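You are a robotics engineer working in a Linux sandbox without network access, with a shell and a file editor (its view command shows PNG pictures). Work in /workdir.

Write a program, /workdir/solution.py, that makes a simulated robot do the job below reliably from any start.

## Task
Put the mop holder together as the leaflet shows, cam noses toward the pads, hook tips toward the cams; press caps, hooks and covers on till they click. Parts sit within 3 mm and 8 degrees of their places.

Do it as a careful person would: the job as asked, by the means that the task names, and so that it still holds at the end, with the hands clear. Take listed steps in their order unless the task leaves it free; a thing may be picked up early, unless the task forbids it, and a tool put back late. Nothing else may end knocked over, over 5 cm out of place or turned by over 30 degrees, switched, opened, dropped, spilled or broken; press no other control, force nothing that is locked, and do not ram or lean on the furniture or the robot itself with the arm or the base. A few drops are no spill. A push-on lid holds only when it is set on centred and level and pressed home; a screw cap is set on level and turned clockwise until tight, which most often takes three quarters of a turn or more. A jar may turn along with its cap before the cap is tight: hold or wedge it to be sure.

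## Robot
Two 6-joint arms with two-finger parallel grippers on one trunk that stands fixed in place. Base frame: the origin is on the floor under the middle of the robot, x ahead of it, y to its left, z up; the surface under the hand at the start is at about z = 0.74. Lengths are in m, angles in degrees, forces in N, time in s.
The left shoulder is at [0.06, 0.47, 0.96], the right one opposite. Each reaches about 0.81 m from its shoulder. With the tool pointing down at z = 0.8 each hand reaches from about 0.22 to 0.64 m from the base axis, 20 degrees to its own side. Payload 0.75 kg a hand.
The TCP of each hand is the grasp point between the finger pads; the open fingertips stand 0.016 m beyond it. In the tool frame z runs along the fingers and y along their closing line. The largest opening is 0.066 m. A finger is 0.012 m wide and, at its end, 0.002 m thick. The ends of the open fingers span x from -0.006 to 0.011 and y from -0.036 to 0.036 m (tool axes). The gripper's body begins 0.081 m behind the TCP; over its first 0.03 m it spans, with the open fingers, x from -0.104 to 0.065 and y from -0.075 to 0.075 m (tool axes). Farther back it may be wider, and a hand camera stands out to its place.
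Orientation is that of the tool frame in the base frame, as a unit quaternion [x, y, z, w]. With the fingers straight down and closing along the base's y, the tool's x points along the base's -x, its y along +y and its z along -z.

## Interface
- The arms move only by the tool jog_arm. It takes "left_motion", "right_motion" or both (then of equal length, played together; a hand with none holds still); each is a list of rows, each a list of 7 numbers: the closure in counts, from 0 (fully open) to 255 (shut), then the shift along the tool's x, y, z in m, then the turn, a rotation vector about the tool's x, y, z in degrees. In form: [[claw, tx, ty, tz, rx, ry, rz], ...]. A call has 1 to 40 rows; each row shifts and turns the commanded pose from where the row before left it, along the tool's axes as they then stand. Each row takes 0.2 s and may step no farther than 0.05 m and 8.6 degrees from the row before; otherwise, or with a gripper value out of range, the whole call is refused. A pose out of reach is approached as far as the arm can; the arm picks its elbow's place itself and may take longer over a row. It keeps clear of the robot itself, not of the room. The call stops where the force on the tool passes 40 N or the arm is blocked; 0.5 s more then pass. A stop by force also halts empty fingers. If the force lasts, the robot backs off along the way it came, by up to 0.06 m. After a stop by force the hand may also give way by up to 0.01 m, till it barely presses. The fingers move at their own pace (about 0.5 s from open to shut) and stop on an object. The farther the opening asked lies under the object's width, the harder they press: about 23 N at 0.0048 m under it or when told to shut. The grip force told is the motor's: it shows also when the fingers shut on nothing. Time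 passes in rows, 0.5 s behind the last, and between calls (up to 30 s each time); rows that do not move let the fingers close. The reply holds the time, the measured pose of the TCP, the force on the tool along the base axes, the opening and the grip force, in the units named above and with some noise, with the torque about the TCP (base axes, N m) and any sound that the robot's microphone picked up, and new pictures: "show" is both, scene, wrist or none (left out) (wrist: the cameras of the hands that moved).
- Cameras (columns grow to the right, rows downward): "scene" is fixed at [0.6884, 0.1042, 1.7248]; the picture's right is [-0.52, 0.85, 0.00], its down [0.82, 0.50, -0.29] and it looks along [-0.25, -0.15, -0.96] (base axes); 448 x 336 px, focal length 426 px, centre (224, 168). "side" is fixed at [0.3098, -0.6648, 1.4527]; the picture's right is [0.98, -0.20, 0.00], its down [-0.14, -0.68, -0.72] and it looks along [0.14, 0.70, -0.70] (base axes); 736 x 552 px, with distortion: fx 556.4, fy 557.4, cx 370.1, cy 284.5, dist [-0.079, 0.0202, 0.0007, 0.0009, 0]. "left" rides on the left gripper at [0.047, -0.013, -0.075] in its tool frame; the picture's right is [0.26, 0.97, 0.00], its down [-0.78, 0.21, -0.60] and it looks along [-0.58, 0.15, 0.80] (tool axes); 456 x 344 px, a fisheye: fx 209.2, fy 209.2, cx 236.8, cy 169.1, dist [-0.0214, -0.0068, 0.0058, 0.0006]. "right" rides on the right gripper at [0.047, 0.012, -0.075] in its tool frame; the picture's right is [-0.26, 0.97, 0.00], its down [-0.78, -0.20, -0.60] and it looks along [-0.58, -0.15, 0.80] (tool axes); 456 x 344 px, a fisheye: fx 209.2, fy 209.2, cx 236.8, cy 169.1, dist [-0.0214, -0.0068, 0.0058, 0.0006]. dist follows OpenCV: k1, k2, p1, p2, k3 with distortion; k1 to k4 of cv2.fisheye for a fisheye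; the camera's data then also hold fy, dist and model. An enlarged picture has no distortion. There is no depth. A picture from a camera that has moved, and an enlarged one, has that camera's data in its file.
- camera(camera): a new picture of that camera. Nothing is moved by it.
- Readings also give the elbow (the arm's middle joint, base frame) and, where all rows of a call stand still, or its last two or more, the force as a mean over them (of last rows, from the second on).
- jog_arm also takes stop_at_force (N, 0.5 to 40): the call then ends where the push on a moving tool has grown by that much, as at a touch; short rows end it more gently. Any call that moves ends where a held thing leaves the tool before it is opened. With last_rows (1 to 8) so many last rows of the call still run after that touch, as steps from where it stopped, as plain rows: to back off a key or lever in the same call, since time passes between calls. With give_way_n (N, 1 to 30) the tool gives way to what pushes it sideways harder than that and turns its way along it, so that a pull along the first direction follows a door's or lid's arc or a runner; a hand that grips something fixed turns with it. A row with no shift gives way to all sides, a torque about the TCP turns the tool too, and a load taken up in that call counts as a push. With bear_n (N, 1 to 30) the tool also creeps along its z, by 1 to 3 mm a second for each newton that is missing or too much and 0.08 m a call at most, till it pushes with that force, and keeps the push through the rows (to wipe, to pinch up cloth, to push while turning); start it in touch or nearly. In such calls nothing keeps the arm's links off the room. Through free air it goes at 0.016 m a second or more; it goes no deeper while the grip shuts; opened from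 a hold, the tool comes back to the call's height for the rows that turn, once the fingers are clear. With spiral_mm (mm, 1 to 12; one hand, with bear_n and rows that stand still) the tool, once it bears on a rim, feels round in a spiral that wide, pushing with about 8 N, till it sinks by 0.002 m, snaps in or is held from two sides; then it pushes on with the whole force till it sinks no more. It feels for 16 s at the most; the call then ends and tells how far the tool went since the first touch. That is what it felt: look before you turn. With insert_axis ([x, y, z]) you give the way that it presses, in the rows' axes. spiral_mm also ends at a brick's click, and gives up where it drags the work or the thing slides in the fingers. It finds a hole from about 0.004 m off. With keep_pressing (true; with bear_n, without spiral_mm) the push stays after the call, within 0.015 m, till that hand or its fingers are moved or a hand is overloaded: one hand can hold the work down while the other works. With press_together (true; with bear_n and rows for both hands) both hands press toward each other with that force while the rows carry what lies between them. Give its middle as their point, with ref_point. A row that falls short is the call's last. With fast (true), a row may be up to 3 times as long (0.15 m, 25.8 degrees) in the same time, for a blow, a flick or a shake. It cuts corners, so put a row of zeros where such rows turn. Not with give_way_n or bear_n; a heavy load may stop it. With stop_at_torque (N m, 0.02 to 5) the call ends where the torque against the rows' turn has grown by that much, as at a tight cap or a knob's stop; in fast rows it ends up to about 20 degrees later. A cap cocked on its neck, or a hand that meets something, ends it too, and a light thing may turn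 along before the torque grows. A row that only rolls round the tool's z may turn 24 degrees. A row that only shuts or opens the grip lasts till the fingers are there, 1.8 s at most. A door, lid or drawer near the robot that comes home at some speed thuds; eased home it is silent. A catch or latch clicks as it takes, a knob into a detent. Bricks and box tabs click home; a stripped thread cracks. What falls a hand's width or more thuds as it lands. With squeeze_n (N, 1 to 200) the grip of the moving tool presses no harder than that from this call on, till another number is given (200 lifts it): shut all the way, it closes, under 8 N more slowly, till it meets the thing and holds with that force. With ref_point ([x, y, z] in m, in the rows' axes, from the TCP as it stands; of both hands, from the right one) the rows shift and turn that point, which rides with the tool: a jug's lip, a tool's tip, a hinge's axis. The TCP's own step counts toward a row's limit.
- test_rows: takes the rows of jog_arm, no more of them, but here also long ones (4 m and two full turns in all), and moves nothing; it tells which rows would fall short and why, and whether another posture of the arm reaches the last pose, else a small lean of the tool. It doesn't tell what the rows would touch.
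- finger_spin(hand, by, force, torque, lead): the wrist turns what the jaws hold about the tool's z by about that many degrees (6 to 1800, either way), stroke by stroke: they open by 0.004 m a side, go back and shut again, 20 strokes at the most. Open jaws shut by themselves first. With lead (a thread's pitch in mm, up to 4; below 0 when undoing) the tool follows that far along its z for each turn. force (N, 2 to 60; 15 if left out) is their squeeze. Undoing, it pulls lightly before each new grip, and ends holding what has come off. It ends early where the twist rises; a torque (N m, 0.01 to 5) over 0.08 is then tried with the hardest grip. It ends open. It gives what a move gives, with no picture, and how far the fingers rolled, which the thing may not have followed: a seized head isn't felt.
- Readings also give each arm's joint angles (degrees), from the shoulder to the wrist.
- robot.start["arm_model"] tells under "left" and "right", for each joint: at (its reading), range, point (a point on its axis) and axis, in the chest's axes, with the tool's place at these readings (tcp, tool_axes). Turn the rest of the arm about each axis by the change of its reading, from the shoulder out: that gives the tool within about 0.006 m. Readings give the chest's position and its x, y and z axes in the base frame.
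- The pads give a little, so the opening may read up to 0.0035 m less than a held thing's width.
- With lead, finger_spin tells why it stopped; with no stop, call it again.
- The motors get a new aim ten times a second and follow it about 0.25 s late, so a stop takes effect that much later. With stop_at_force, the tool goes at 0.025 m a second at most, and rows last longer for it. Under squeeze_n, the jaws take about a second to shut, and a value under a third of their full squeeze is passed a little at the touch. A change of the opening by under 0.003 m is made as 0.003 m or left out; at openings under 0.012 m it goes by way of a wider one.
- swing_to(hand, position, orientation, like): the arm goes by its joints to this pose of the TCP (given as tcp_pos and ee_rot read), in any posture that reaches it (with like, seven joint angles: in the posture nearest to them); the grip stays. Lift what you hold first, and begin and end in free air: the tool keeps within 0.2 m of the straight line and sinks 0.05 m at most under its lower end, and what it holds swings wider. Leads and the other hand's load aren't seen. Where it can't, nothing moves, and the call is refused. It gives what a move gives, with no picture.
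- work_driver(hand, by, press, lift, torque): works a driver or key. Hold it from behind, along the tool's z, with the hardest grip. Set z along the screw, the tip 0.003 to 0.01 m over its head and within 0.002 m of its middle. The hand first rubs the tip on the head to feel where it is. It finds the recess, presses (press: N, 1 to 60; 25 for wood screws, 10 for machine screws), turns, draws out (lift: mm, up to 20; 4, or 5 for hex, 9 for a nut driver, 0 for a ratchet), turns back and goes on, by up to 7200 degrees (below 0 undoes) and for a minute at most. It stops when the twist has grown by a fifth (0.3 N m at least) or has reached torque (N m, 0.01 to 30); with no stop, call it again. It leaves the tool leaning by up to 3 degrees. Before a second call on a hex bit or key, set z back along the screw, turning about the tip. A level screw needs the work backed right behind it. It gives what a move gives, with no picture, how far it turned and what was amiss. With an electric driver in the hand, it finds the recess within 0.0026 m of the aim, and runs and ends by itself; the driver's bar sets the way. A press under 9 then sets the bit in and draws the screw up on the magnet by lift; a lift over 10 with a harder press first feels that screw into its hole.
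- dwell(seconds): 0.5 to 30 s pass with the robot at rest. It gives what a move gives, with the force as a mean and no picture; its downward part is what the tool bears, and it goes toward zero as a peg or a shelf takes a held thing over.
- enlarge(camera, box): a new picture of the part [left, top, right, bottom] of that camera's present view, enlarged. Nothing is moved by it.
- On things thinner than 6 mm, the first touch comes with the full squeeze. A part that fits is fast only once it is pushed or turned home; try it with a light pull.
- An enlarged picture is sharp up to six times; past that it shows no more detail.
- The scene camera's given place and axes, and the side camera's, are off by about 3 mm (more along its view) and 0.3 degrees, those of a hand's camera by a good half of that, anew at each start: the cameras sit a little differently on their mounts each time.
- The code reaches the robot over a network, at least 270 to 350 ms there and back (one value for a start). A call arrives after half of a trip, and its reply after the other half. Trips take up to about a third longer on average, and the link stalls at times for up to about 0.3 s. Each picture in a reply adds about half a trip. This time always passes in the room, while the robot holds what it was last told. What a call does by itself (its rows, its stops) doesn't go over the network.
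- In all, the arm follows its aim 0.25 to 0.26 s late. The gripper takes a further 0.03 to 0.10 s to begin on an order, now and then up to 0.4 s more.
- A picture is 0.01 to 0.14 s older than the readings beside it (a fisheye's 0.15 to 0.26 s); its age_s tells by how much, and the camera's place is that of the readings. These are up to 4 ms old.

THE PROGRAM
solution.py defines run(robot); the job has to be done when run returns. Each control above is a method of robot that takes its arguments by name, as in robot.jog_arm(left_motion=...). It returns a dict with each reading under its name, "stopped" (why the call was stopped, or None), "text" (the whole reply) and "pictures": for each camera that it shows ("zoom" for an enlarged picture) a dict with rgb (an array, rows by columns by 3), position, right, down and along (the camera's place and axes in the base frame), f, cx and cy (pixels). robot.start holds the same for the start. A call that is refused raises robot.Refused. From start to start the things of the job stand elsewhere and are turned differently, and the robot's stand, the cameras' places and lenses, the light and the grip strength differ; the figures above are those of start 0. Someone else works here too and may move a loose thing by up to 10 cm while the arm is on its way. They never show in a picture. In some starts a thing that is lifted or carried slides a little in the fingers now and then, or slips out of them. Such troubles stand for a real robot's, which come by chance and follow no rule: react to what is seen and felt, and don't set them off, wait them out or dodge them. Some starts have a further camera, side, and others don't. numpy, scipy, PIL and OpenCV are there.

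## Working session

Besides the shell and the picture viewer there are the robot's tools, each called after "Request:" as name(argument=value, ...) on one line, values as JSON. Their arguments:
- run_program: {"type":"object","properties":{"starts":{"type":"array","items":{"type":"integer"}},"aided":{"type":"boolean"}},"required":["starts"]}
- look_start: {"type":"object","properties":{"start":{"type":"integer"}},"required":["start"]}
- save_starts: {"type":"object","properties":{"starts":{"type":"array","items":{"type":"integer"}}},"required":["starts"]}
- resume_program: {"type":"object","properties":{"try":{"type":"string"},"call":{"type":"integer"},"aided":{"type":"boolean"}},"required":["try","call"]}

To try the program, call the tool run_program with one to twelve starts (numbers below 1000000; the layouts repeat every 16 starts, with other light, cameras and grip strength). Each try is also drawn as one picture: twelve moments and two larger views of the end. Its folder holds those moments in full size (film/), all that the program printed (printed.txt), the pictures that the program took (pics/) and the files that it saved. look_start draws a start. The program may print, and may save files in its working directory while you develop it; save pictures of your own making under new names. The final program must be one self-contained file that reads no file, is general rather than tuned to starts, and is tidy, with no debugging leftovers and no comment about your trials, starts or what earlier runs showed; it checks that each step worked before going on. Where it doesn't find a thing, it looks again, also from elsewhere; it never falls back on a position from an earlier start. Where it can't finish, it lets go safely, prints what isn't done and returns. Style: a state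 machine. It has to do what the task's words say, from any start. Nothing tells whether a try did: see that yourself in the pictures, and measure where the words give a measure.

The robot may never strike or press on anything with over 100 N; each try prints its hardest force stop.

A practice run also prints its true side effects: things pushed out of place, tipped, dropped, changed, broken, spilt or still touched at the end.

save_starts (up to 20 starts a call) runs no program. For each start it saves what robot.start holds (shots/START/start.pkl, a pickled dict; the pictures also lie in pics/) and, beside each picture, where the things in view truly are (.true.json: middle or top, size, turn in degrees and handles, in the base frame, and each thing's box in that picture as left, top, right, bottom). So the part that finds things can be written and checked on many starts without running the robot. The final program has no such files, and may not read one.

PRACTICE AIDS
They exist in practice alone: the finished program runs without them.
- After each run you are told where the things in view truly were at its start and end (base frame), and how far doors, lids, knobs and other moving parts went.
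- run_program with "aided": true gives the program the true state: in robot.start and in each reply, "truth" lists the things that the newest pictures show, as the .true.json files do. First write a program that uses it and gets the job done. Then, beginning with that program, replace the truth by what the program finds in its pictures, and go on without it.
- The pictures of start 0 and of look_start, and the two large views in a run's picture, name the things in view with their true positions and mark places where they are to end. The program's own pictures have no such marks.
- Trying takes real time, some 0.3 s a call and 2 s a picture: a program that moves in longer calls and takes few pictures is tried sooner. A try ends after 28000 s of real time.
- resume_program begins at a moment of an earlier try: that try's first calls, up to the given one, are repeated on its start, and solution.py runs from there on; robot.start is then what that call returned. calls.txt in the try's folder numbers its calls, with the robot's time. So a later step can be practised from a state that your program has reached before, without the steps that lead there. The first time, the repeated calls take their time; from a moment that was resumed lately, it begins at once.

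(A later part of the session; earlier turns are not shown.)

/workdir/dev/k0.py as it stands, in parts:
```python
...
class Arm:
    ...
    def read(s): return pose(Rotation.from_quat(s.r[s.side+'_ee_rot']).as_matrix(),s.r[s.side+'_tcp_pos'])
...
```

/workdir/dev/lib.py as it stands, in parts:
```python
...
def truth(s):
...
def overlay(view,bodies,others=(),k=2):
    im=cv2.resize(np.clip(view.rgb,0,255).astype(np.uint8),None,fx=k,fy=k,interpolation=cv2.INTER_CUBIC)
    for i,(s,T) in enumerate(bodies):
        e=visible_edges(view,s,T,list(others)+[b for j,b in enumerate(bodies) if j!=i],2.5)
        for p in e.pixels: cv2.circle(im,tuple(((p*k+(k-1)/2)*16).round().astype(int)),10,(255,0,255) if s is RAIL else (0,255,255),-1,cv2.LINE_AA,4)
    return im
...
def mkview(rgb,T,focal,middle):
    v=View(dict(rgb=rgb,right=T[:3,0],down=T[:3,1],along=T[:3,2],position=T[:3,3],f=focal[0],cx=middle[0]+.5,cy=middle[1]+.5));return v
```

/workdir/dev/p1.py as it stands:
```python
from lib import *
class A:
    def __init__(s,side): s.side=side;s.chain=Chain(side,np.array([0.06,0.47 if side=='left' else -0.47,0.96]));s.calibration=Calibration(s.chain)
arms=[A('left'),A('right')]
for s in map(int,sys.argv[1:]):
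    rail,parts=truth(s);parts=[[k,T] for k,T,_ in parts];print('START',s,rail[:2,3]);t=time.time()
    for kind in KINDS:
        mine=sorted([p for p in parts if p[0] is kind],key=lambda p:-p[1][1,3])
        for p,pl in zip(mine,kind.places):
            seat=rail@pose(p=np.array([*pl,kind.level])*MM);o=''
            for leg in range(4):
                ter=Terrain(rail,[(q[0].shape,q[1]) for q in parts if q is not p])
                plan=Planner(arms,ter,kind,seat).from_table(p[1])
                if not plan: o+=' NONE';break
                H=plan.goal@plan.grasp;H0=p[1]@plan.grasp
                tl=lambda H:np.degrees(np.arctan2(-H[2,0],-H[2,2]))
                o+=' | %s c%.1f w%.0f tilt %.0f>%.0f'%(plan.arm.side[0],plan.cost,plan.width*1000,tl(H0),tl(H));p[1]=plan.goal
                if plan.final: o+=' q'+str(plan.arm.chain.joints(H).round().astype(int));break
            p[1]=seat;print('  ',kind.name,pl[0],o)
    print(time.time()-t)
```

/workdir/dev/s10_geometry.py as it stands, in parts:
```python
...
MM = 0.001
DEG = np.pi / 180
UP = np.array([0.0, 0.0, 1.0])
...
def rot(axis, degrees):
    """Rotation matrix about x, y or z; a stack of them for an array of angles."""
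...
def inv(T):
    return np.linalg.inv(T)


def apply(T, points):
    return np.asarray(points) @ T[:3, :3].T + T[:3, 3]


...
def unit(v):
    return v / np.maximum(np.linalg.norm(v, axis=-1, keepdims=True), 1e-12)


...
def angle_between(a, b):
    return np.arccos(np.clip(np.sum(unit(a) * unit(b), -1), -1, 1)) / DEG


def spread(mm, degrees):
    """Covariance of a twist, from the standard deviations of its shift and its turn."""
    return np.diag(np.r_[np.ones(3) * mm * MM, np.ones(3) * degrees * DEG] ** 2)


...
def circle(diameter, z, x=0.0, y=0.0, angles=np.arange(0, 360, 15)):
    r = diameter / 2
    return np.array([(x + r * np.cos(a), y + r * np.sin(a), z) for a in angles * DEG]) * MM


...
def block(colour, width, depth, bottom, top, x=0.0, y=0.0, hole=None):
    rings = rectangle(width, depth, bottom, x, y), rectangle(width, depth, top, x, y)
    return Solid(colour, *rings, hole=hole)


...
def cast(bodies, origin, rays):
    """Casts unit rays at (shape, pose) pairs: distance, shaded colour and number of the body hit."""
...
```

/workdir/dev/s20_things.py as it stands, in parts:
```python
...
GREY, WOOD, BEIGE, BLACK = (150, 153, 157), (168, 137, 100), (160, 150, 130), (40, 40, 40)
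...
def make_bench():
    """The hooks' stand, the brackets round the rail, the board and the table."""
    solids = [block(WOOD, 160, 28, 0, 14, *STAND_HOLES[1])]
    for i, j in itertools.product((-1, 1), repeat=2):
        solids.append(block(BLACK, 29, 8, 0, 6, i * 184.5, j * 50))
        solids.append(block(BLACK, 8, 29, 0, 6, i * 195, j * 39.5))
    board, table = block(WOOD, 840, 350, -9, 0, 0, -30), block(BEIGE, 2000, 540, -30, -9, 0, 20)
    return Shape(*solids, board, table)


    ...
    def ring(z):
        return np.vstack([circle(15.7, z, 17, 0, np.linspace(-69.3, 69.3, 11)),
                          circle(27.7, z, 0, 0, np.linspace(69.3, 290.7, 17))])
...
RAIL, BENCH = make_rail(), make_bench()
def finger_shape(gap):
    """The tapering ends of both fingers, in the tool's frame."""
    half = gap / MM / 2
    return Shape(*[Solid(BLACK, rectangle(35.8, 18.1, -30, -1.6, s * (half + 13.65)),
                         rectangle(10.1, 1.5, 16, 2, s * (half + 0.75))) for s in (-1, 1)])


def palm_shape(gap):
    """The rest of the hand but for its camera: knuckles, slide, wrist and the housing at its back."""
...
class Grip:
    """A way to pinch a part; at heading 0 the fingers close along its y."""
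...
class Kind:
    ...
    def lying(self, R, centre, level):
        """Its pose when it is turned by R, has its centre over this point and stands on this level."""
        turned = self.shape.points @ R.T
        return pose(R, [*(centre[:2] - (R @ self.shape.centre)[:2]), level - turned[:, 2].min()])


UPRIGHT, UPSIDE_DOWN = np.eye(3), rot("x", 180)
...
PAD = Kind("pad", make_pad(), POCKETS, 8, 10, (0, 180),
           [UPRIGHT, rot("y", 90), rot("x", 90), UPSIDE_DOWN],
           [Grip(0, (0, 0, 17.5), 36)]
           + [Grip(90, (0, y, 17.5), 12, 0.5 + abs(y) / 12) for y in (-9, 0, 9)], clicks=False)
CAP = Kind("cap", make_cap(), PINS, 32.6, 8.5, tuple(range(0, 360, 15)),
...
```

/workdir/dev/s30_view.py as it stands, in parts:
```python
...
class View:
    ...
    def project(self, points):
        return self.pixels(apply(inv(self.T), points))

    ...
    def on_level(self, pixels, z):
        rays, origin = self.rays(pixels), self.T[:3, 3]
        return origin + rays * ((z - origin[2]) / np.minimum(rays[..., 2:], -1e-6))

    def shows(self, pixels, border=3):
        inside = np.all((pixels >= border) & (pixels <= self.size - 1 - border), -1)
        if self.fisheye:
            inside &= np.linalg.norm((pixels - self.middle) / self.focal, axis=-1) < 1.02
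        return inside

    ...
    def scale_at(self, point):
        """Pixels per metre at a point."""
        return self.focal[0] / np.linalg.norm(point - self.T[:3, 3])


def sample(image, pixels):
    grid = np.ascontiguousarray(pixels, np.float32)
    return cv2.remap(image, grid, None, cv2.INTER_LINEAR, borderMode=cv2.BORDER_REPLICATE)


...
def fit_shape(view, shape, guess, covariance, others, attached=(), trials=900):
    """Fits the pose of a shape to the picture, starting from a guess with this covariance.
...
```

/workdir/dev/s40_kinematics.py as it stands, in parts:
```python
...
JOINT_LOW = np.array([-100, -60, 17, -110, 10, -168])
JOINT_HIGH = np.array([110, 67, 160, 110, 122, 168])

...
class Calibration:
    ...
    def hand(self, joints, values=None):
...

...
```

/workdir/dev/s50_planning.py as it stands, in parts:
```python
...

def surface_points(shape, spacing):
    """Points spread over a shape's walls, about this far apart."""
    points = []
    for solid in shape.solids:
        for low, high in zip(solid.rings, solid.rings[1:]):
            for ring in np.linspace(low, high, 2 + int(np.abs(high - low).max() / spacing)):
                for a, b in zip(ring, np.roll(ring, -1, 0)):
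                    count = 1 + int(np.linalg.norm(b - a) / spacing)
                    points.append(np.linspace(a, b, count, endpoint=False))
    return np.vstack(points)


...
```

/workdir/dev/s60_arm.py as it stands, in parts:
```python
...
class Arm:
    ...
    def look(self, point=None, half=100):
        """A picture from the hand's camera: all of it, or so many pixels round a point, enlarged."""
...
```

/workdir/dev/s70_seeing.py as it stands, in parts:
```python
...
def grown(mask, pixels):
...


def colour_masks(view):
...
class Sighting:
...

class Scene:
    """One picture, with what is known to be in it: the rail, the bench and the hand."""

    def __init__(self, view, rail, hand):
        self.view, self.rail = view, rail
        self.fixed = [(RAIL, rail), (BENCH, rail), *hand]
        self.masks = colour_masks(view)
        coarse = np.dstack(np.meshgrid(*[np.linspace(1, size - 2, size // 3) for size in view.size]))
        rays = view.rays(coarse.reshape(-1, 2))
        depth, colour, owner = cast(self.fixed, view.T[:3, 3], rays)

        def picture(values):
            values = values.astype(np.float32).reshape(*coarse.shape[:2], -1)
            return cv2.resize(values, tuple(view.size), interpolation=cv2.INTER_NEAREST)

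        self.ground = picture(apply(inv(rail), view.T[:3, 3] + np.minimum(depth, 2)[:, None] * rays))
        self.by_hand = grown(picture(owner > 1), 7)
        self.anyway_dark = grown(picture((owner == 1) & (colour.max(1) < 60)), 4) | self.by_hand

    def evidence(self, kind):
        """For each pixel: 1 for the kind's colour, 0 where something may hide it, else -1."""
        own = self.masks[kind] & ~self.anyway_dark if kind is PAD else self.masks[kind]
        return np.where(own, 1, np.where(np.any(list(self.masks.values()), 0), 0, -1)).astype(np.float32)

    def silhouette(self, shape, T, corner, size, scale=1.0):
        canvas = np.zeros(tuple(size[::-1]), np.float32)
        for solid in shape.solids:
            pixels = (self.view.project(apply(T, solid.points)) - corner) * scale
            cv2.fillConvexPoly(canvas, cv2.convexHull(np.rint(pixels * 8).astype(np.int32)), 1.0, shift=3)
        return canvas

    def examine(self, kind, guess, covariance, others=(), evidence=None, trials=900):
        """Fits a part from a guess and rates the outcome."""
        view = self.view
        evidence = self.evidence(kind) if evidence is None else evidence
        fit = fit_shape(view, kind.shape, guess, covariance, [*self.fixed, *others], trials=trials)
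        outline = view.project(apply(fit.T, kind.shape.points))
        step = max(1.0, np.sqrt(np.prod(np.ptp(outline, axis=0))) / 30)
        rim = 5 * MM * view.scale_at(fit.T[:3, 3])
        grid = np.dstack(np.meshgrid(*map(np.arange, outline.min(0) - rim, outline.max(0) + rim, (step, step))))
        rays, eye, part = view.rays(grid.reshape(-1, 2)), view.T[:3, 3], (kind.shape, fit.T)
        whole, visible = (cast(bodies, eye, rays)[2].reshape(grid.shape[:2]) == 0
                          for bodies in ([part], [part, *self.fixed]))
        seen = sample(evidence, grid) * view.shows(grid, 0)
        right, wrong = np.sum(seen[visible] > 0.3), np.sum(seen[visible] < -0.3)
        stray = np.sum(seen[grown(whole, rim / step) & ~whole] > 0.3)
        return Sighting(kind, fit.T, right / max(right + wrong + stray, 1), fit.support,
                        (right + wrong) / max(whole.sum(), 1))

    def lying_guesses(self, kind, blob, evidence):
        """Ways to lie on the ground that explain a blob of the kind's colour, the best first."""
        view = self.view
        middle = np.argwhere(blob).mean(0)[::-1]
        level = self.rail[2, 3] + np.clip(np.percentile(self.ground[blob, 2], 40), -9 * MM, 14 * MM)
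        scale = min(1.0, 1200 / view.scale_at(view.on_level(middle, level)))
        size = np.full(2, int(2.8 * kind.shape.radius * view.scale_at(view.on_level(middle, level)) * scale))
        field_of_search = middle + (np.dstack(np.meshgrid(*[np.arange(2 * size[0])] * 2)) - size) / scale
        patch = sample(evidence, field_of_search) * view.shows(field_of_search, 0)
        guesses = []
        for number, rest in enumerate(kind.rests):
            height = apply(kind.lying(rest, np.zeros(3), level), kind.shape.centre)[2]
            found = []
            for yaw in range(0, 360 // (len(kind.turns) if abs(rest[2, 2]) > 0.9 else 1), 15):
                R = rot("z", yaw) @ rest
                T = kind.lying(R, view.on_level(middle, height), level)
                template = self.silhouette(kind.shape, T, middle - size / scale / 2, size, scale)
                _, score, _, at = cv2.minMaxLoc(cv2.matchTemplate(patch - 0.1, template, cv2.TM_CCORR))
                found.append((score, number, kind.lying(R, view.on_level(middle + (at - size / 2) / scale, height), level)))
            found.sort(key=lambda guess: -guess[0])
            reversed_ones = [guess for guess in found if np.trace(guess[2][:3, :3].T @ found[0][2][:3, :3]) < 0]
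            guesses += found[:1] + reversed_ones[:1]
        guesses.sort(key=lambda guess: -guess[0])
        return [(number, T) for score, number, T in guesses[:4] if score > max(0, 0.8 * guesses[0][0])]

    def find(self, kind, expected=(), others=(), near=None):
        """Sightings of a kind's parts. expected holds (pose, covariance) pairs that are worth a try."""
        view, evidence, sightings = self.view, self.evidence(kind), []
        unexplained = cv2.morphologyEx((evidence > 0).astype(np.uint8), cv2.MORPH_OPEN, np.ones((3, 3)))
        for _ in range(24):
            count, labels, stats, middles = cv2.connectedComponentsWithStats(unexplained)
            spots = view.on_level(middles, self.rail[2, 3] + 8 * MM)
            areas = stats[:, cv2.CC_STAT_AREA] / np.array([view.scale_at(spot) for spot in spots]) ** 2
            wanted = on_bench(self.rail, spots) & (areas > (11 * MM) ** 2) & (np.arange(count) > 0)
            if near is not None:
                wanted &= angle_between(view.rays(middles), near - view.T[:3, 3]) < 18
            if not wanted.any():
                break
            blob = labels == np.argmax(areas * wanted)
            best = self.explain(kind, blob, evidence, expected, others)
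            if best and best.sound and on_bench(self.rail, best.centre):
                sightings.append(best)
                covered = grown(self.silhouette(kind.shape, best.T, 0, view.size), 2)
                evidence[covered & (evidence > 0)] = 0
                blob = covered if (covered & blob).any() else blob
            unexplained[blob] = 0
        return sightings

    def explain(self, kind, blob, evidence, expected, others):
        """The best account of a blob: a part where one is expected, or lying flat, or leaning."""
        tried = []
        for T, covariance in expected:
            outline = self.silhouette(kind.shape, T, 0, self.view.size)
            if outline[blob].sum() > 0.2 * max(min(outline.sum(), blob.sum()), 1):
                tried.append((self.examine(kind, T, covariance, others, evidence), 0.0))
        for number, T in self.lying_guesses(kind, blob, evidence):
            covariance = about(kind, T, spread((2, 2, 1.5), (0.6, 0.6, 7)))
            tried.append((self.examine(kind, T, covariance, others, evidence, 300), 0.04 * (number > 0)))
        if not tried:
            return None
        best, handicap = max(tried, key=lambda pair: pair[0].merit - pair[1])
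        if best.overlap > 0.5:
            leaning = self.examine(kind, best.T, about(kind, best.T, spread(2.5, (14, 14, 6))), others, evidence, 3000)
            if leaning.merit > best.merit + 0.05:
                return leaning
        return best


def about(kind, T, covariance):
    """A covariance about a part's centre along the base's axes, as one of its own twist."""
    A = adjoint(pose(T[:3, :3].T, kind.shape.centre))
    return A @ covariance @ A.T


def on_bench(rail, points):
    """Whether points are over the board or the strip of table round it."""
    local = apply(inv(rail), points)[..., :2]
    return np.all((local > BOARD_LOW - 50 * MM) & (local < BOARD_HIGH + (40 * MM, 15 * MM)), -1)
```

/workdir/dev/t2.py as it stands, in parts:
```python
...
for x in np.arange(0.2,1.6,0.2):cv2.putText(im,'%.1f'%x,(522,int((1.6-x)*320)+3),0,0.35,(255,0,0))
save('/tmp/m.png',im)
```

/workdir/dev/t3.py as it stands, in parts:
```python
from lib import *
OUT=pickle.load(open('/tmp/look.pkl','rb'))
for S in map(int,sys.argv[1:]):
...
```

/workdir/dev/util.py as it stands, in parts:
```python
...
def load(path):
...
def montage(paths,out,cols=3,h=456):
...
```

```bash
cd /workdir/dev; python3 - <<'E'
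s=open('s70_seeing.py').read()
a=s.index('class Scene:'); b=s.index('def about(')
s=s[:a]+'''class Scene:
    """One picture, with what is known to be in it: the rail, the bench and the hand."""

    def __init__(self, view, rail, hand):
        self.view, self.rail = view, rail
        self.fixed = [(RAIL, rail), (BENCH, rail), *hand]
        self.masks = colour_masks(view)
        coarse = np.dstack(np.meshgrid(*[np.linspace(1, size - 2, size // 3) for size in view.size]))
        _, colour, owner = cast(self.fixed, view.T[:3, 3], view.rays(coarse.reshape(-1, 2)))
        dark = ((owner < 0) | (colour.max(1) < 60)).astype(np.uint8).reshape(coarse.shape[:2])
        self.dark_anyway = grown(cv2.resize(dark, tuple(view.size), interpolation=cv2.INTER_NEAREST), 6)

    def evidence(self, kind):
        """For each pixel: 1 for the kind's colour, 0 where something may hide it, else -1."""
        own = self.masks[kind] & ~self.dark_anyway if kind is PAD else self.masks[kind]
        return np.where(own, 1, np.where(np.any(list(self.masks.values()), 0), 0, -1)).astype(np.float32)

    def silhouette(self, shape, T, corner, size, scale=1.0):
        canvas = np.zeros(tuple(size[::-1]), np.float32)
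        for solid in shape.solids:
            pixels = (self.view.project(apply(T, solid.points)) - corner) * scale
            cv2.fillConvexPoly(canvas, cv2.convexHull(np.rint(pixels * 8).astype(np.int32)), 1.0, shift=3)
        return canvas

    def examine(self, kind, guess, covariance, others=(), evidence=None, trials=900):
        """Fits a part from a guess and rates the outcome."""
        view = self.view
        evidence = self.evidence(kind) if evidence is None else evidence
        fit = fit_shape(view, kind.shape, guess, covariance, [*self.fixed, *others], trials=trials)
        outline = view.project(apply(fit.T, kind.shape.points))
        step = max(1.0, np.sqrt(np.prod(np.ptp(outline, axis=0))) / 30)
        rim = 5 * MM * view.scale_at(fit.T[:3, 3])
        grid = np.dstack(np.meshgrid(*map(np.arange, outline.min(0) - rim, outline.max(0) + rim, (step, step))))
        rays, eye, part = view.rays(grid.reshape(-1, 2)), view.T[:3, 3], (kind.shape, fit.T)
        whole, visible = (cast(bodies, eye, rays)[2].reshape(grid.shape[:2]) == 0
                          for bodies in ([part], [part, *self.fixed]))
        seen = sample(evidence, grid) * view.shows(grid, 0)
        right, wrong = np.sum(seen[visible] > 0.3), np.sum(seen[visible] < -0.3)
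        stray = np.sum(seen[grown(whole, rim / step) & ~whole] > 0.3)
        return Sighting(kind, fit.T, right / max(right + wrong + stray, 1), fit.support,
                        (right + wrong) / max(whole.sum(), 1))

    def footings(self, spot, radius):
        """How the ground round a spot may bear a part: (lean, level) pairs, one only where it is even."""
        around = unit(circle(1, 0))
        eye = spot + 5 * UP
        rays = unit(np.vstack([spot, spot + (radius + 3 * MM) * around]) - eye)
        levels = eye[2] + cast(self.fixed[:2], eye, rays)[0] * rays[:, 2]
        levels = np.clip(levels, self.rail[2, 3] - 9 * MM, self.rail[2, 3] + 18 * MM)
        axis = unit(np.cross(levels[1:] @ around, UP))
        leans = (18, 36) if np.ptp(levels) > 2 * MM else ()
        return [(UPRIGHT, levels[0])] + [(Rotation.from_rotvec(lean * DEG * axis).as_matrix(), levels.min())
                                         for lean in leans]

    def lying_guesses(self, kind, middle, footings, evidence):
        """Ways to lie on the ground that explain the kind's colour round a pixel, with their handicaps."""
        view = self.view
        sharpness = view.scale_at(view.on_level(middle, footings[0][1]))
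        scale = min(1.0, 1200 / sharpness)
        size = np.full(2, int(2.8 * kind.shape.radius * sharpness * scale))
        searched = middle + (np.dstack(np.meshgrid(*[np.arange(2 * size[0])] * 2)) - size) / scale
        patch = sample(evidence, searched) * view.shows(searched, 0) - 0.1
        guesses = []
        for rest, (lean, level) in itertools.product(kind.rests, footings):
            found = []
            for yaw in range(0, 360 // (len(kind.turns) if abs(rest[2, 2]) > 0.9 else 1), 15):
                R = lean @ rot("z", yaw) @ rest
                height = apply(kind.lying(R, np.zeros(3), level), kind.shape.centre)[2]
                T = kind.lying(R, view.on_level(middle, height), level)
                template = self.silhouette(kind.shape, T, middle - size / scale / 2, size, scale)
                _, score, _, at = cv2.minMaxLoc(cv2.matchTemplate(patch, template, cv2.TM_CCORR))
                handicap = 0.05 * (rest is not kind.rests[0]) + 0.02 * (lean is not UPRIGHT)
                centre = view.on_level(middle + (at - size / 2) / scale, height)
                found.append((score * (1 - handicap), handicap, kind.lying(R, centre, level)))
            found.sort(key=lambda guess: -guess[0])
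            turned_round = [guess for guess in found if np.trace(guess[2][:3, :3].T @ found[0][2][:3, :3]) < 0]
            guesses += found[:1] + turned_round[:1]
        guesses.sort(key=lambda guess: -guess[0])
        return [guess[1:] for guess in guesses[:3 + len(footings)] if guess[0] > max(0, 0.8 * guesses[0][0])]

    def explain(self, kind, blob, evidence, expected, others):
        """The best account of a blob: a part where one is expected, or lying flat, or leaning."""
        view, tried = self.view, []
        for T, covariance in expected:
            outline = self.silhouette(kind.shape, T, 0, view.size)
            if outline[blob].sum() > 0.2 * max(min(outline.sum(), blob.sum()), 1):
                tried.append((self.examine(kind, T, covariance, others, evidence), -0.03))
        middle = np.argwhere(blob).mean(0)[::-1]
        footings = self.footings(view.on_level(middle, self.rail[2, 3] + 8 * MM), kind.shape.radius)
        uneven = len(footings) > 1
        along_view = np.r_[view.rays(middle), 0, 0, 0] * (5 if uneven else 1.5) * MM
        doubt = spread((2, 2, 0.5), (6, 6, 7) if uneven else (0.6, 0.6, 7)) + np.outer(along_view, along_view)
        for handicap, T in self.lying_guesses(kind, middle, footings, evidence):
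            tried.append((self.examine(kind, T, about(kind, T, doubt), others, evidence, 400), handicap))
        if not tried:
            return None
        best = max(tried, key=lambda pair: pair[0].merit - pair[1])[0]
        if 0.5 < best.overlap < 0.85:
            leaning = self.examine(kind, best.T, about(kind, best.T, spread(3, 15)), others, evidence, 3000)
            return leaning if leaning.merit > best.merit + 0.12 else best
        return best

    def find(self, kind, expected=(), others=()):
        """Sightings of a kind's parts. expected holds (pose, covariance) pairs that are worth a try."""
        view, evidence, sightings = self.view, self.evidence(kind), []
        unexplained = cv2.morphologyEx((evidence > 0).astype(np.uint8), cv2.MORPH_OPEN, np.ones((3, 3)))
        for _ in range(16):
            count, labels, stats, middles = cv2.connectedComponentsWithStats(unexplained)
            spots = view.on_level(middles, self.rail[2, 3] + 8 * MM)
            areas = stats[:, cv2.CC_STAT_AREA] / np.array([view.scale_at(spot) for spot in spots]) ** 2
            wanted = on_bench(self.rail, spots) & (areas > (11 * MM) ** 2) & (np.arange(count) > 0)
            if not wanted.any():
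                break
            blob = labels == np.argmax(areas * wanted)
            best = self.explain(kind, blob, evidence, expected, others)
            if best and best.sound and on_bench(self.rail, best.centre):
                sightings.append(best)
                covered = grown(self.silhouette(kind.shape, best.T, 0, view.size), 2)
                evidence[covered & (evidence > 0)] = 0
                blob = covered if (covered & blob).any() else blob
            unexplained[blob] = 0
        return sightings


'''+s[b:]
s=s.replace("BOARD_LOW - 50 * MM","BOARD_LOW - 42 * MM")
open('s70_seeing.py','w').write(s)
s=open('s20_things.py').read()
s=s.replace("block(BEIGE, 2000, 540, -30, -9, 0, 20)","block(BEIGE, 2000, 540, -30, -9, 0, 26)")
open('s20_things.py','w').write(s)
E
python3 t3.py 16 17 19 20 24 25 26 27 28
```

```text
16 3.3s []
17 3.7s []
    pad 0 ['19mm y-9 t66 o0.86 s0.75 v1.0', '14mm y20 t103 o0.80 s0.65 v1.0']
    cover 19 ['2mm y1 t17 o0.95 s0.99 v1.0', '4mm y0 t18 o0.97 s0.93 v1.0']
19 3.9s []
20 3.5s []
    cover 17 ['2mm y-1 t17 o0.97 s1.00 v1.0', '4mm y-0 t15 o0.97 s0.96 v0.5']
24 3.5s []
    pad 112 ['2mm y4 t109 o0.92 s0.98 v0.9', '3mm y12 t112 o0.95 s0.93 v0.8']
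    cover 0 ['1mm y-1 t9 o0.93 s0.93 v1.0', '0mm y-0 t1 o0.95 s0.88 v1.0']
25 3.2s []
26 3.4s []
    cap 36 ['1mm y0 t35 o0.97 s1.00 v1.0', '3mm y0 t35 o0.98 s0.95 v1.0']
27 3.6s []
    pad 90 ['14mm y-6 t42 o0.86 s0.87 v0.8']
    cover 0 ['2mm y0 t7 o0.93 s1.00 v1.0', '7mm y1 t2 o0.98 s0.86 v1.0']
28 3.4s []
    pad 0 ['7mm y-1 t175 o0.81 s0.93 v0.9']
    pad 0 ['6mm y-0 t0 o0.89 s1.00 v0.9', '1mm y-1 t0 o0.74 s0.97 v1.0']
    hook 0 ['6mm y0 t0 o0.86 s0.91 v0.9', '0mm y-0 t1 o0.80 s0.89 v0.8']
    hook 0 ['6mm y-0 t0 o0.84 s0.96 v1.0', '1mm y-0 t1 o0.72 s0.91 v0.8']
    hook 0 ['6mm y0 t0 o0.91 s0.95 v1.0', '1mm y-0 t0 o0.74 s0.98 v0.8']
```

```bash
cd /workdir/dev; cat >> lib.py <<'E'
def crop(view,bodies,point,half=45,size=270,others=()):
    k=max(1,int(round(size/2/half)));im=overlay(view,bodies,others,k);u=view.project(np.asarray(point))*k
    return cv2.resize(cv2.getRectSubPix(im,(2*half*k,2*half*k),(float(u[0]),float(u[1]))),(size,size),interpolation=cv2.INTER_AREA)
E
cat > t4.py <<'E'
from lib import *
OUT=pickle.load(open('/tmp/look.pkl','rb'));ims=[]
for S,c in((17,(0.639,-0.276,0.763)),(27,(0.283,-0.17,0.746))):
    rail0,parts=truth(S%16)
    for rgb,T,f,m,h,g,rail in OUT[S,'right']:
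        sc=Scene(mkview(rgb,T,f,m),rail,[(finger_shape(g),h),(palm_shape(g),h)])
        ims.append(crop(sc.view,[(PAD.shape,s.T) for s in sc.find(PAD)]+[(BENCH,rail)],apply(rail@inv(rail0),np.array(c))))
montage(ims,'/tmp/m.png',4,270)
E
python3 t4.py
```

```text
(no output)
```

View /tmp/m.png

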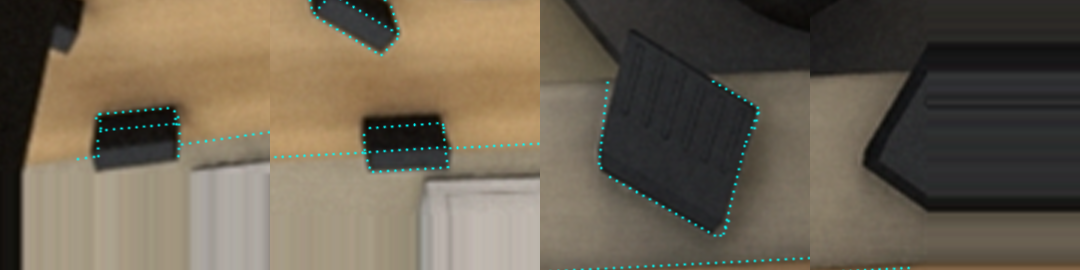

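```bash
cd /workdir/dev; python3 - <<'E'
s=open('s70_seeing.py').read()
s=s.replace('''    def footings(self, spot, radius):
        """How the ground round a spot may bear a part: (lean, level) pairs, one only where it is even."""
        around = unit(circle(1, 0))
        eye = spot + 5 * UP
        rays = unit(np.vstack([spot, spot + (radius + 3 * MM) * around]) - eye)
        levels = eye[2] + cast(self.fixed[:2], eye, rays)[0] * rays[:, 2]
        levels = np.clip(levels, self.rail[2, 3] - 9 * MM, self.rail[2, 3] + 18 * MM)
''','''    def ground_levels(self, points):
        eye = points.mean(0) + 5 * UP
        rays = unit(points - eye)
        levels = eye[2] + cast(self.fixed[:2], eye, rays)[0] * rays[:, 2]
        return np.clip(levels, self.rail[2, 3] - 9 * MM, self.rail[2, 3] + 18 * MM)

    def unrest(self, sighting):
        """A handicap for a pose in which a part would float, sink in or topple."""
        points = apply(sighting.T, surface_points(sighting.kind.shape, 3 * MM))
        heights = points[:, 2] - self.ground_levels(points)
        feet = (points - sighting.centre)[heights < heights.min() + 2.5 * MM, :2] / MM
        overhang = -cv2.pointPolygonTest(cv2.convexHull(feet.astype(np.float32)), (0, 0), True)
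        return min(0.025 * (max(abs(heights.min()) / MM - 2.5, 0) + max(overhang, 0)), 0.25)

    def footings(self, spot, radius):
        """How the ground round a spot may bear a part: (lean, level) pairs, one only where it is even."""
        around = unit(circle(1, 0))
        levels = self.ground_levels(np.vstack([spot, spot + (radius + 3 * MM) * around]))
''')
s=s.replace('''            guesses += found[:1] + turned_round[:1]
        guesses.sort(key=lambda guess: -guess[0])
        return [guess[1:] for guess in guesses[:3 + len(footings)] if guess[0] > max(0, 0.8 * guesses[0][0])]
''','''            guesses += found[:1] + turned_round[:1]
        best = max(guess[0] for guess in guesses)
        return [guess[1:] for guess in guesses if guess[0] > max(0, 0.75 * best)]
''')
s=s.replace('''            tried.append((self.examine(kind, T, about(kind, T, doubt), others, evidence, 400), handicap))
''','''            sighting = self.examine(kind, T, about(kind, T, doubt), others, evidence, 400)
            tried.append((sighting, handicap + self.unrest(sighting)))
''')
s=s.replace('''        uneven = len(footings) > 1
        along_view = np.r_[view.rays(middle), 0, 0, 0] * (5 if uneven else 1.5) * MM
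        doubt = spread((2, 2, 0.5), (6, 6, 7) if uneven else (0.6, 0.6, 7)) + np.outer(along_view, along_view)
        for handicap, T in self.lying_guesses(kind, middle, footings, evidence):
''','''        for handicap, leans, T in self.lying_guesses(kind, middle, footings, evidence):
            along_view = np.r_[view.rays(middle), 0, 0, 0] * (5 if leans else 2) * MM
            doubt = spread((2, 2, 0.5), (6, 6, 7) if leans else (0.6, 0.6, 7)) + np.outer(along_view, along_view)
''')
s=s.replace("found.append((score * (1 - handicap), handicap, kind.lying(R, centre, level)))","found.append((score * (1 - handicap), handicap, lean is not UPRIGHT, kind.lying(R, centre, level)))")
s=s.replace("np.trace(guess[2][:3, :3].T @ found[0][2][:3, :3])","np.trace(guess[3][:3, :3].T @ found[0][3][:3, :3])")
open('s70_seeing.py','w').write(s)
s=open('s50_planning.py').read()
s=s.replace('''def surface_points(shape, spacing):
    """Points spread over a shape's walls, about this far apart."""
    points = []
    for solid in shape.solids:
        for low, high in zip(solid.rings, solid.rings[1:]):''','''@functools.lru_cache(maxsize=200)
def surface_points(shape, spacing):
    """Points spread over a shape, about this far apart."""
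    points = []
    for solid in shape.solids:
        bottom, top = (0 * ring + ring.mean(0) for ring in solid.rings[[0, -1]])
        for low, high in zip([bottom, *solid.rings], [*solid.rings, top]):''')
open('s50_planning.py','w').write(s)
E
python3 t3.py 16 17 19 20 24 25 26 27 28
```

```text
16 3.6s []
17 4.5s []
    pad 0 ['19mm y-9 t66 o0.86 s0.75 v1.0', '14mm y20 t103 o0.80 s0.65 v1.0']
    cover 19 ['0mm y1 t18 o0.95 s1.00 v1.0', '3mm y0 t19 o0.98 s0.94 v1.0']
19 4.8s []
20 4.2s []
    cover 17 ['2mm y-1 t17 o0.97 s1.00 v1.0', '1mm y-0 t16 o0.97 s0.96 v0.5']
24 4.3s []
    pad 112 ['2mm y4 t109 o0.92 s0.98 v0.9', '8mm y-9 t151 o0.95 s0.85 v0.8']
25 3.6s []
26 4.0s []
    cap 36 ['1mm y0 t35 o0.97 s1.00 v1.0', '3mm y0 t35 o0.98 s0.95 v1.0']
27 4.6s []
    pad 90 ['2mm y84 t90 o0.86 s0.94 v0.8']
28 4.4s []
    pad 0 ['5mm y-1 t0 o0.78 s0.97 v0.9']
    pad 0 ['6mm y0 t0 o0.88 s1.00 v0.9', '1mm y-1 t0 o0.74 s0.97 v1.0']
    hook 0 ['6mm y0 t0 o0.86 s0.91 v0.9', '0mm y-0 t1 o0.80 s0.89 v0.8']
    hook 0 ['6mm y-0 t0 o0.84 s0.96 v1.0', '1mm y-0 t1 o0.72 s0.91 v0.8']
    hook 0 ['6mm y0 t0 o0.91 s0.95 v1.0', '1mm y-0 t0 o0.74 s0.98 v0.8']
```

```bash
cd /workdir/dev; cat > t4.py <<'E'
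from lib import *
OUT=pickle.load(open('/tmp/look.pkl','rb'));ims=[]
ex=Scene.examine
def ex2(s,*a,**k):
    r=ex(s,*a,**k);c=apply(inv(s.rail),r.centre)*1000
    if c[1]>110: print(c,'t%.0f'%angle_between(r.T[:3,2],UP),'%.2f %.2f %.2f un %.2f'%(r.overlap,r.support,r.shown,s.unrest(r)))
    return r
Scene.examine=ex2
for S,c in((17,(0.639,-0.276,0.763)),):
    rail0,parts=truth(S%16)
    for rgb,T,f,m,h,g,rail in OUT[S,'right'][1:]:
        sc=Scene(mkview(rgb,T,f,m),rail,[(finger_shape(g),h),(palm_shape(g),h)])
        sc.find(PAD);u=sc.view.project(apply(rail@inv(rail0),np.array(c))).astype(int)
        print(sc.evidence(PAD)[u[1]-16:u[1]+16:2,u[0]],sc.view.smooth[u[1]-16:u[1]+16:2,u[0]].mean(-1).round(),np.percentile(sc.view.smooth.mean(-1),75))
        print(apply(inv(rail),sc.view.on_level(u,rail[2,3]+0.008))*1000,[f[1] for f in sc.footings(sc.view.on_level(u,rail[2,3]+0.008),0.02)])
E
python3 t4.py
```

```text
[218.51 136.8    8.13] t120 0.78 0.63 0.97 un 0.11
[218.   140.38   4.47] t66 0.86 0.75 0.99 un 0.12
[218.58 135.66   9.25] t102 0.79 0.59 0.97 un 0.19
[218.96 135.24   7.63] t81 0.80 0.00 0.99 un 0.25
[-1. -1. -1. -1. -1. -1.  1.  1.  1.  1.  1.  1.  1.  1. -1. -1.] [113. 110. 106.  96.  80.  27.  18.  16.  18.  21.  29.  51.  56.  58. 120. 148.] 142.36418
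[219.76 129.02   8.  ] [np.float64(0.751267580560464), np.float64(0.7422675805604643), np.float64(0.7422675805604643)]
```

```bash
cd /workdir/dev; cat >> t4.py <<'E'
        fo=sc.footings(sc.view.on_level(u,rail[2,3]+0.008),PAD.shape.radius)
        for h_,l,T in sc.lying_guesses(PAD,u*1.0,fo,sc.evidence(PAD)): print(h_,l,apply(inv(rail)@T,PAD.shape.centre)*1000,angle_between(T[:3,2],UP))
        print(sc.view.size,u,sc.view.scale_at(np.array(c)),PAD.shape.radius)
        T=[t for k,t,x in parts if np.allclose(x['centre'],c)][0];px=sc.view.project(apply(rail@inv(rail0)@T,PAD.shape.points));print(px.min(0),px.max(0))
        print(np.argwhere(sc.evidence(PAD)[u[1]-16:u[1]+16,u[0]-25:u[0]+25]>0)[[0,-1]]+[u[1]-16,u[0]-25])
E
python3 t4.py | tail -n +7
```

```text
0.07 True [218.8  138.51   2.23] 107.36678123665794
0.07 True [217.05 141.27   1.3 ] 72.63321876334207
0.07 True [218.68 135.34   8.1 ] 98.75038443331616
0.07 True [219.96 135.66   7.63] 81.24961556668381
[456 456] [277 428] 710.7085320525779 0.023325951213187427
[262.48 418.7 ] [293.1  438.64]
[[423 277]
 [439 289]]
```

```bash
cd /workdir/dev; python3 - <<'E'
s=open('s70_seeing.py').read()
s=s.replace('''        sharpness = view.scale_at(view.on_level(middle, footings[0][1]))
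        scale = min(1.0, 1200 / sharpness)
        size = np.full(2, int(2.8 * kind.shape.radius * sharpness * scale))
''','''        cell = 0.7 * MM
        scale = 1 / (cell * view.scale_at(view.on_level(middle, footings[0][1])))
        size = np.full(2, int(3.2 * kind.shape.radius / cell))
''')
s=s.replace("patch = sample(evidence, searched) * view.shows(searched, 0) - 0.1","patch = np.maximum(sample(evidence, searched) * view.shows(searched, 0) - 0.1, -0.7)")
s=s.replace("max(0, 0.75 * best)","max(0, 0.7 * best)")
open('s70_seeing.py','w').write(s)
E
python3 t3.py 16 17 19 20 24 25 26 27 28 | grep -v hook
```

```text
16 6.3s []
17 8.5s []
    cover 19 ['2mm y-0 t19 o0.97 s0.99 v1.0', '3mm y1 t18 o0.97 s0.94 v1.0']
19 8.2s []
20 7.4s []
    cover 17 ['2mm y-1 t17 o0.97 s1.00 v1.0', '2mm y-0 t16 o0.97 s0.96 v0.5']
24 7.9s []
    pad 112 ['2mm y4 t109 o0.92 s0.98 v0.9', '8mm y-5 t10 o0.82 s0.70 v0.9']
25 6.7s []
26 6.8s []
    cap 36 ['1mm y0 t35 o0.97 s1.00 v1.0', '3mm y0 t35 o0.98 s0.95 v1.0']
27 7.2s []
    pad 90 ['2mm y84 t90 o0.86 s0.94 v0.8']
28 6.7s []
    pad 0 ['6mm y-1 t0 o0.78 s0.97 v1.0']
    pad 0 ['6mm y-0 t0 o0.90 s1.00 v0.9', '1mm y-1 t0 o0.75 s0.97 v1.0']
```

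```bash
cd /workdir/dev; python3 - <<'E'
s=open('s20_things.py').read()
s=s.replace('''           + [Grip(90, (0, y, 17.5), 12, 0.5 + abs(y) / 12) for y in (-9, 0, 9)], clicks=False)''','''           + [Grip(90, (0, y, z), 12, 0.5 + abs(y) / 12 + (z - 17.5) / 4)
              for y, z in ((0, 17.5), (-8, 18.5), (8, 18.5), (-11.5, 21), (11.5, 21))], clicks=False)''')
open('s20_things.py','w').write(s)
s=open('s40_kinematics.py').read()
s=s.replace("[110, 67, 160","[110, 68, 160")
open('s40_kinematics.py','w').write(s)
E
python3 p1.py 2 0; python3 p1.py 1 3 4 5 6 7 8 9 10 11 12 13 14 15 | grep -E "START|NONE" | tr '\n' ' '
```

```text
START 2 [ 0.56 -0.05]
   cam -120  | l c16.0 w28 tilt -10>-10 | l c9.0 w28 tilt 35>35 q[ 31  60  53  33  46 -62]
   cam -20  | l c17.9 w28 tilt -25>-25 | r c10.7 w28 tilt 40>40 q[ 32  62  50  39  43 -65]
   cam 80  | l c11.7 w28 tilt 5>5 | r c6.6 w28 tilt 20>20 q[ 27  60  48  18  62 -62]
   pad -67  | r c31.7 w36 tilt 55>55 | l c16.0 w12 tilt -45>-45 q[  52   65   45  -47   50 -103]
   pad 33  | r c7.6 w12 tilt 25>25 q[ 42  60  48 -20  55  51]
   pad 133  | r c5.5 w36 tilt 10>10 q[ 25  58  48  10  70 -68]
   cap -120  | l c8.2 w21 tilt 25>25 q[ 37  58  49   5  48 -11]
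   cap -20  | l c12.7 w21 tilt 0>0 | r c7.7 w21 tilt 30>30 q[39 59 48  4 43 -9]
   cap 80  | l c10.7 w21 tilt 10>10 | r c5.6 w21 tilt 15>15 q[33 55 52 -1 58  3]
   hook -120  | r c16.0 w12 tilt -45>32 | l c8.4 w12 tilt -47>30 q[ 48  52  61 -29  49  64]
   hook -20  | r c8.1 w12 tilt 25>25 q[ 48  61  43 -21  61  56]
   hook 80  | r c5.1 w12 tilt 5>5 q[36 55 51 -3 70 37]
   cover -167  | l c16.4 w25 tilt 35>35 | l c7.9 w58 tilt 25>25 q[ 28  60  49  25  61 -73]
   cover 167  | r c6.2 w58 tilt 0>0 q[ 26  56  54   0  70 -64]
6.135347127914429
START 0 [ 0.52 -0.05]
   cam -120  | l c6.6 w28 tilt -20>-20 q[ 35  60  48  19  62 118]
   cam -20  | l c11.1 w28 tilt 40>40 q[ 41  63  49  34  39 -55]
   cam 80  | l c10.2 w28 tilt 0>0 | r c5.2 w28 tilt 5>5 q[ 34  57  51   4  69 -57]
   pad -67  | l c13.2 w12 tilt 45>45 q[ 56  59  59 -53  47  88]
   pad 33  | r c5.7 w36 tilt 15>15 q[ 35  58  49  14  65 -60]
   pad 133  | r c5.2 w36 tilt 0>0 q[ 31  51  61   0  68 -59]
   cap -120  | l c5.6 w21 tilt 15>15 q[40 55 51  1 58 -5]
   cap -20  | l c8.5 w21 tilt 35>35 q[47 59 51 -2 35  4]
   cap 80  | l c15.7 w21 tilt -25>-25 | r c5.1 w21 tilt 5>5 q[36 53 55 -1 67  6]
   hook -120  | r c16.1 w12 tilt -40>37 | l c8.5 w12 tilt -47>30 q[ 52  46  74 -34  45  73]
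   hook -20  | r c5.7 w12 tilt 15>15 q[ 49  57  49 -13  65  54]
   hook 80  | r c5.1 w12 tilt 0>0 q[38 49 63  0 68 38]
   cover -167  | l c6.5 w58 tilt 10>10 q[ 35  55  57   9  63 -58]
   cover 167  | r c6.1 w58 tilt 0>0 q[ 29  46  73   0  61 -61]
4.081875562667847
START 1 [ 0.52 -0.05] START 3 [0.52 0.09] START 4 [ 0.56 -0.05] START 5 [ 0.52 -0.05] START 6 [0.52 0.04] START 7 [0.52 0.04] START 8 [ 0.52 -0.05] START 9 [0.46 0.04] START 10 [ 0.56 -0.05] START 11 [ 0.52 -0.05] START 12 [ 0.46 -0.1 ] START 13 [0.52 0.04] START 14 [ 0.46 -0.1 ] START 15 [ 0.52 -0.01] 
```

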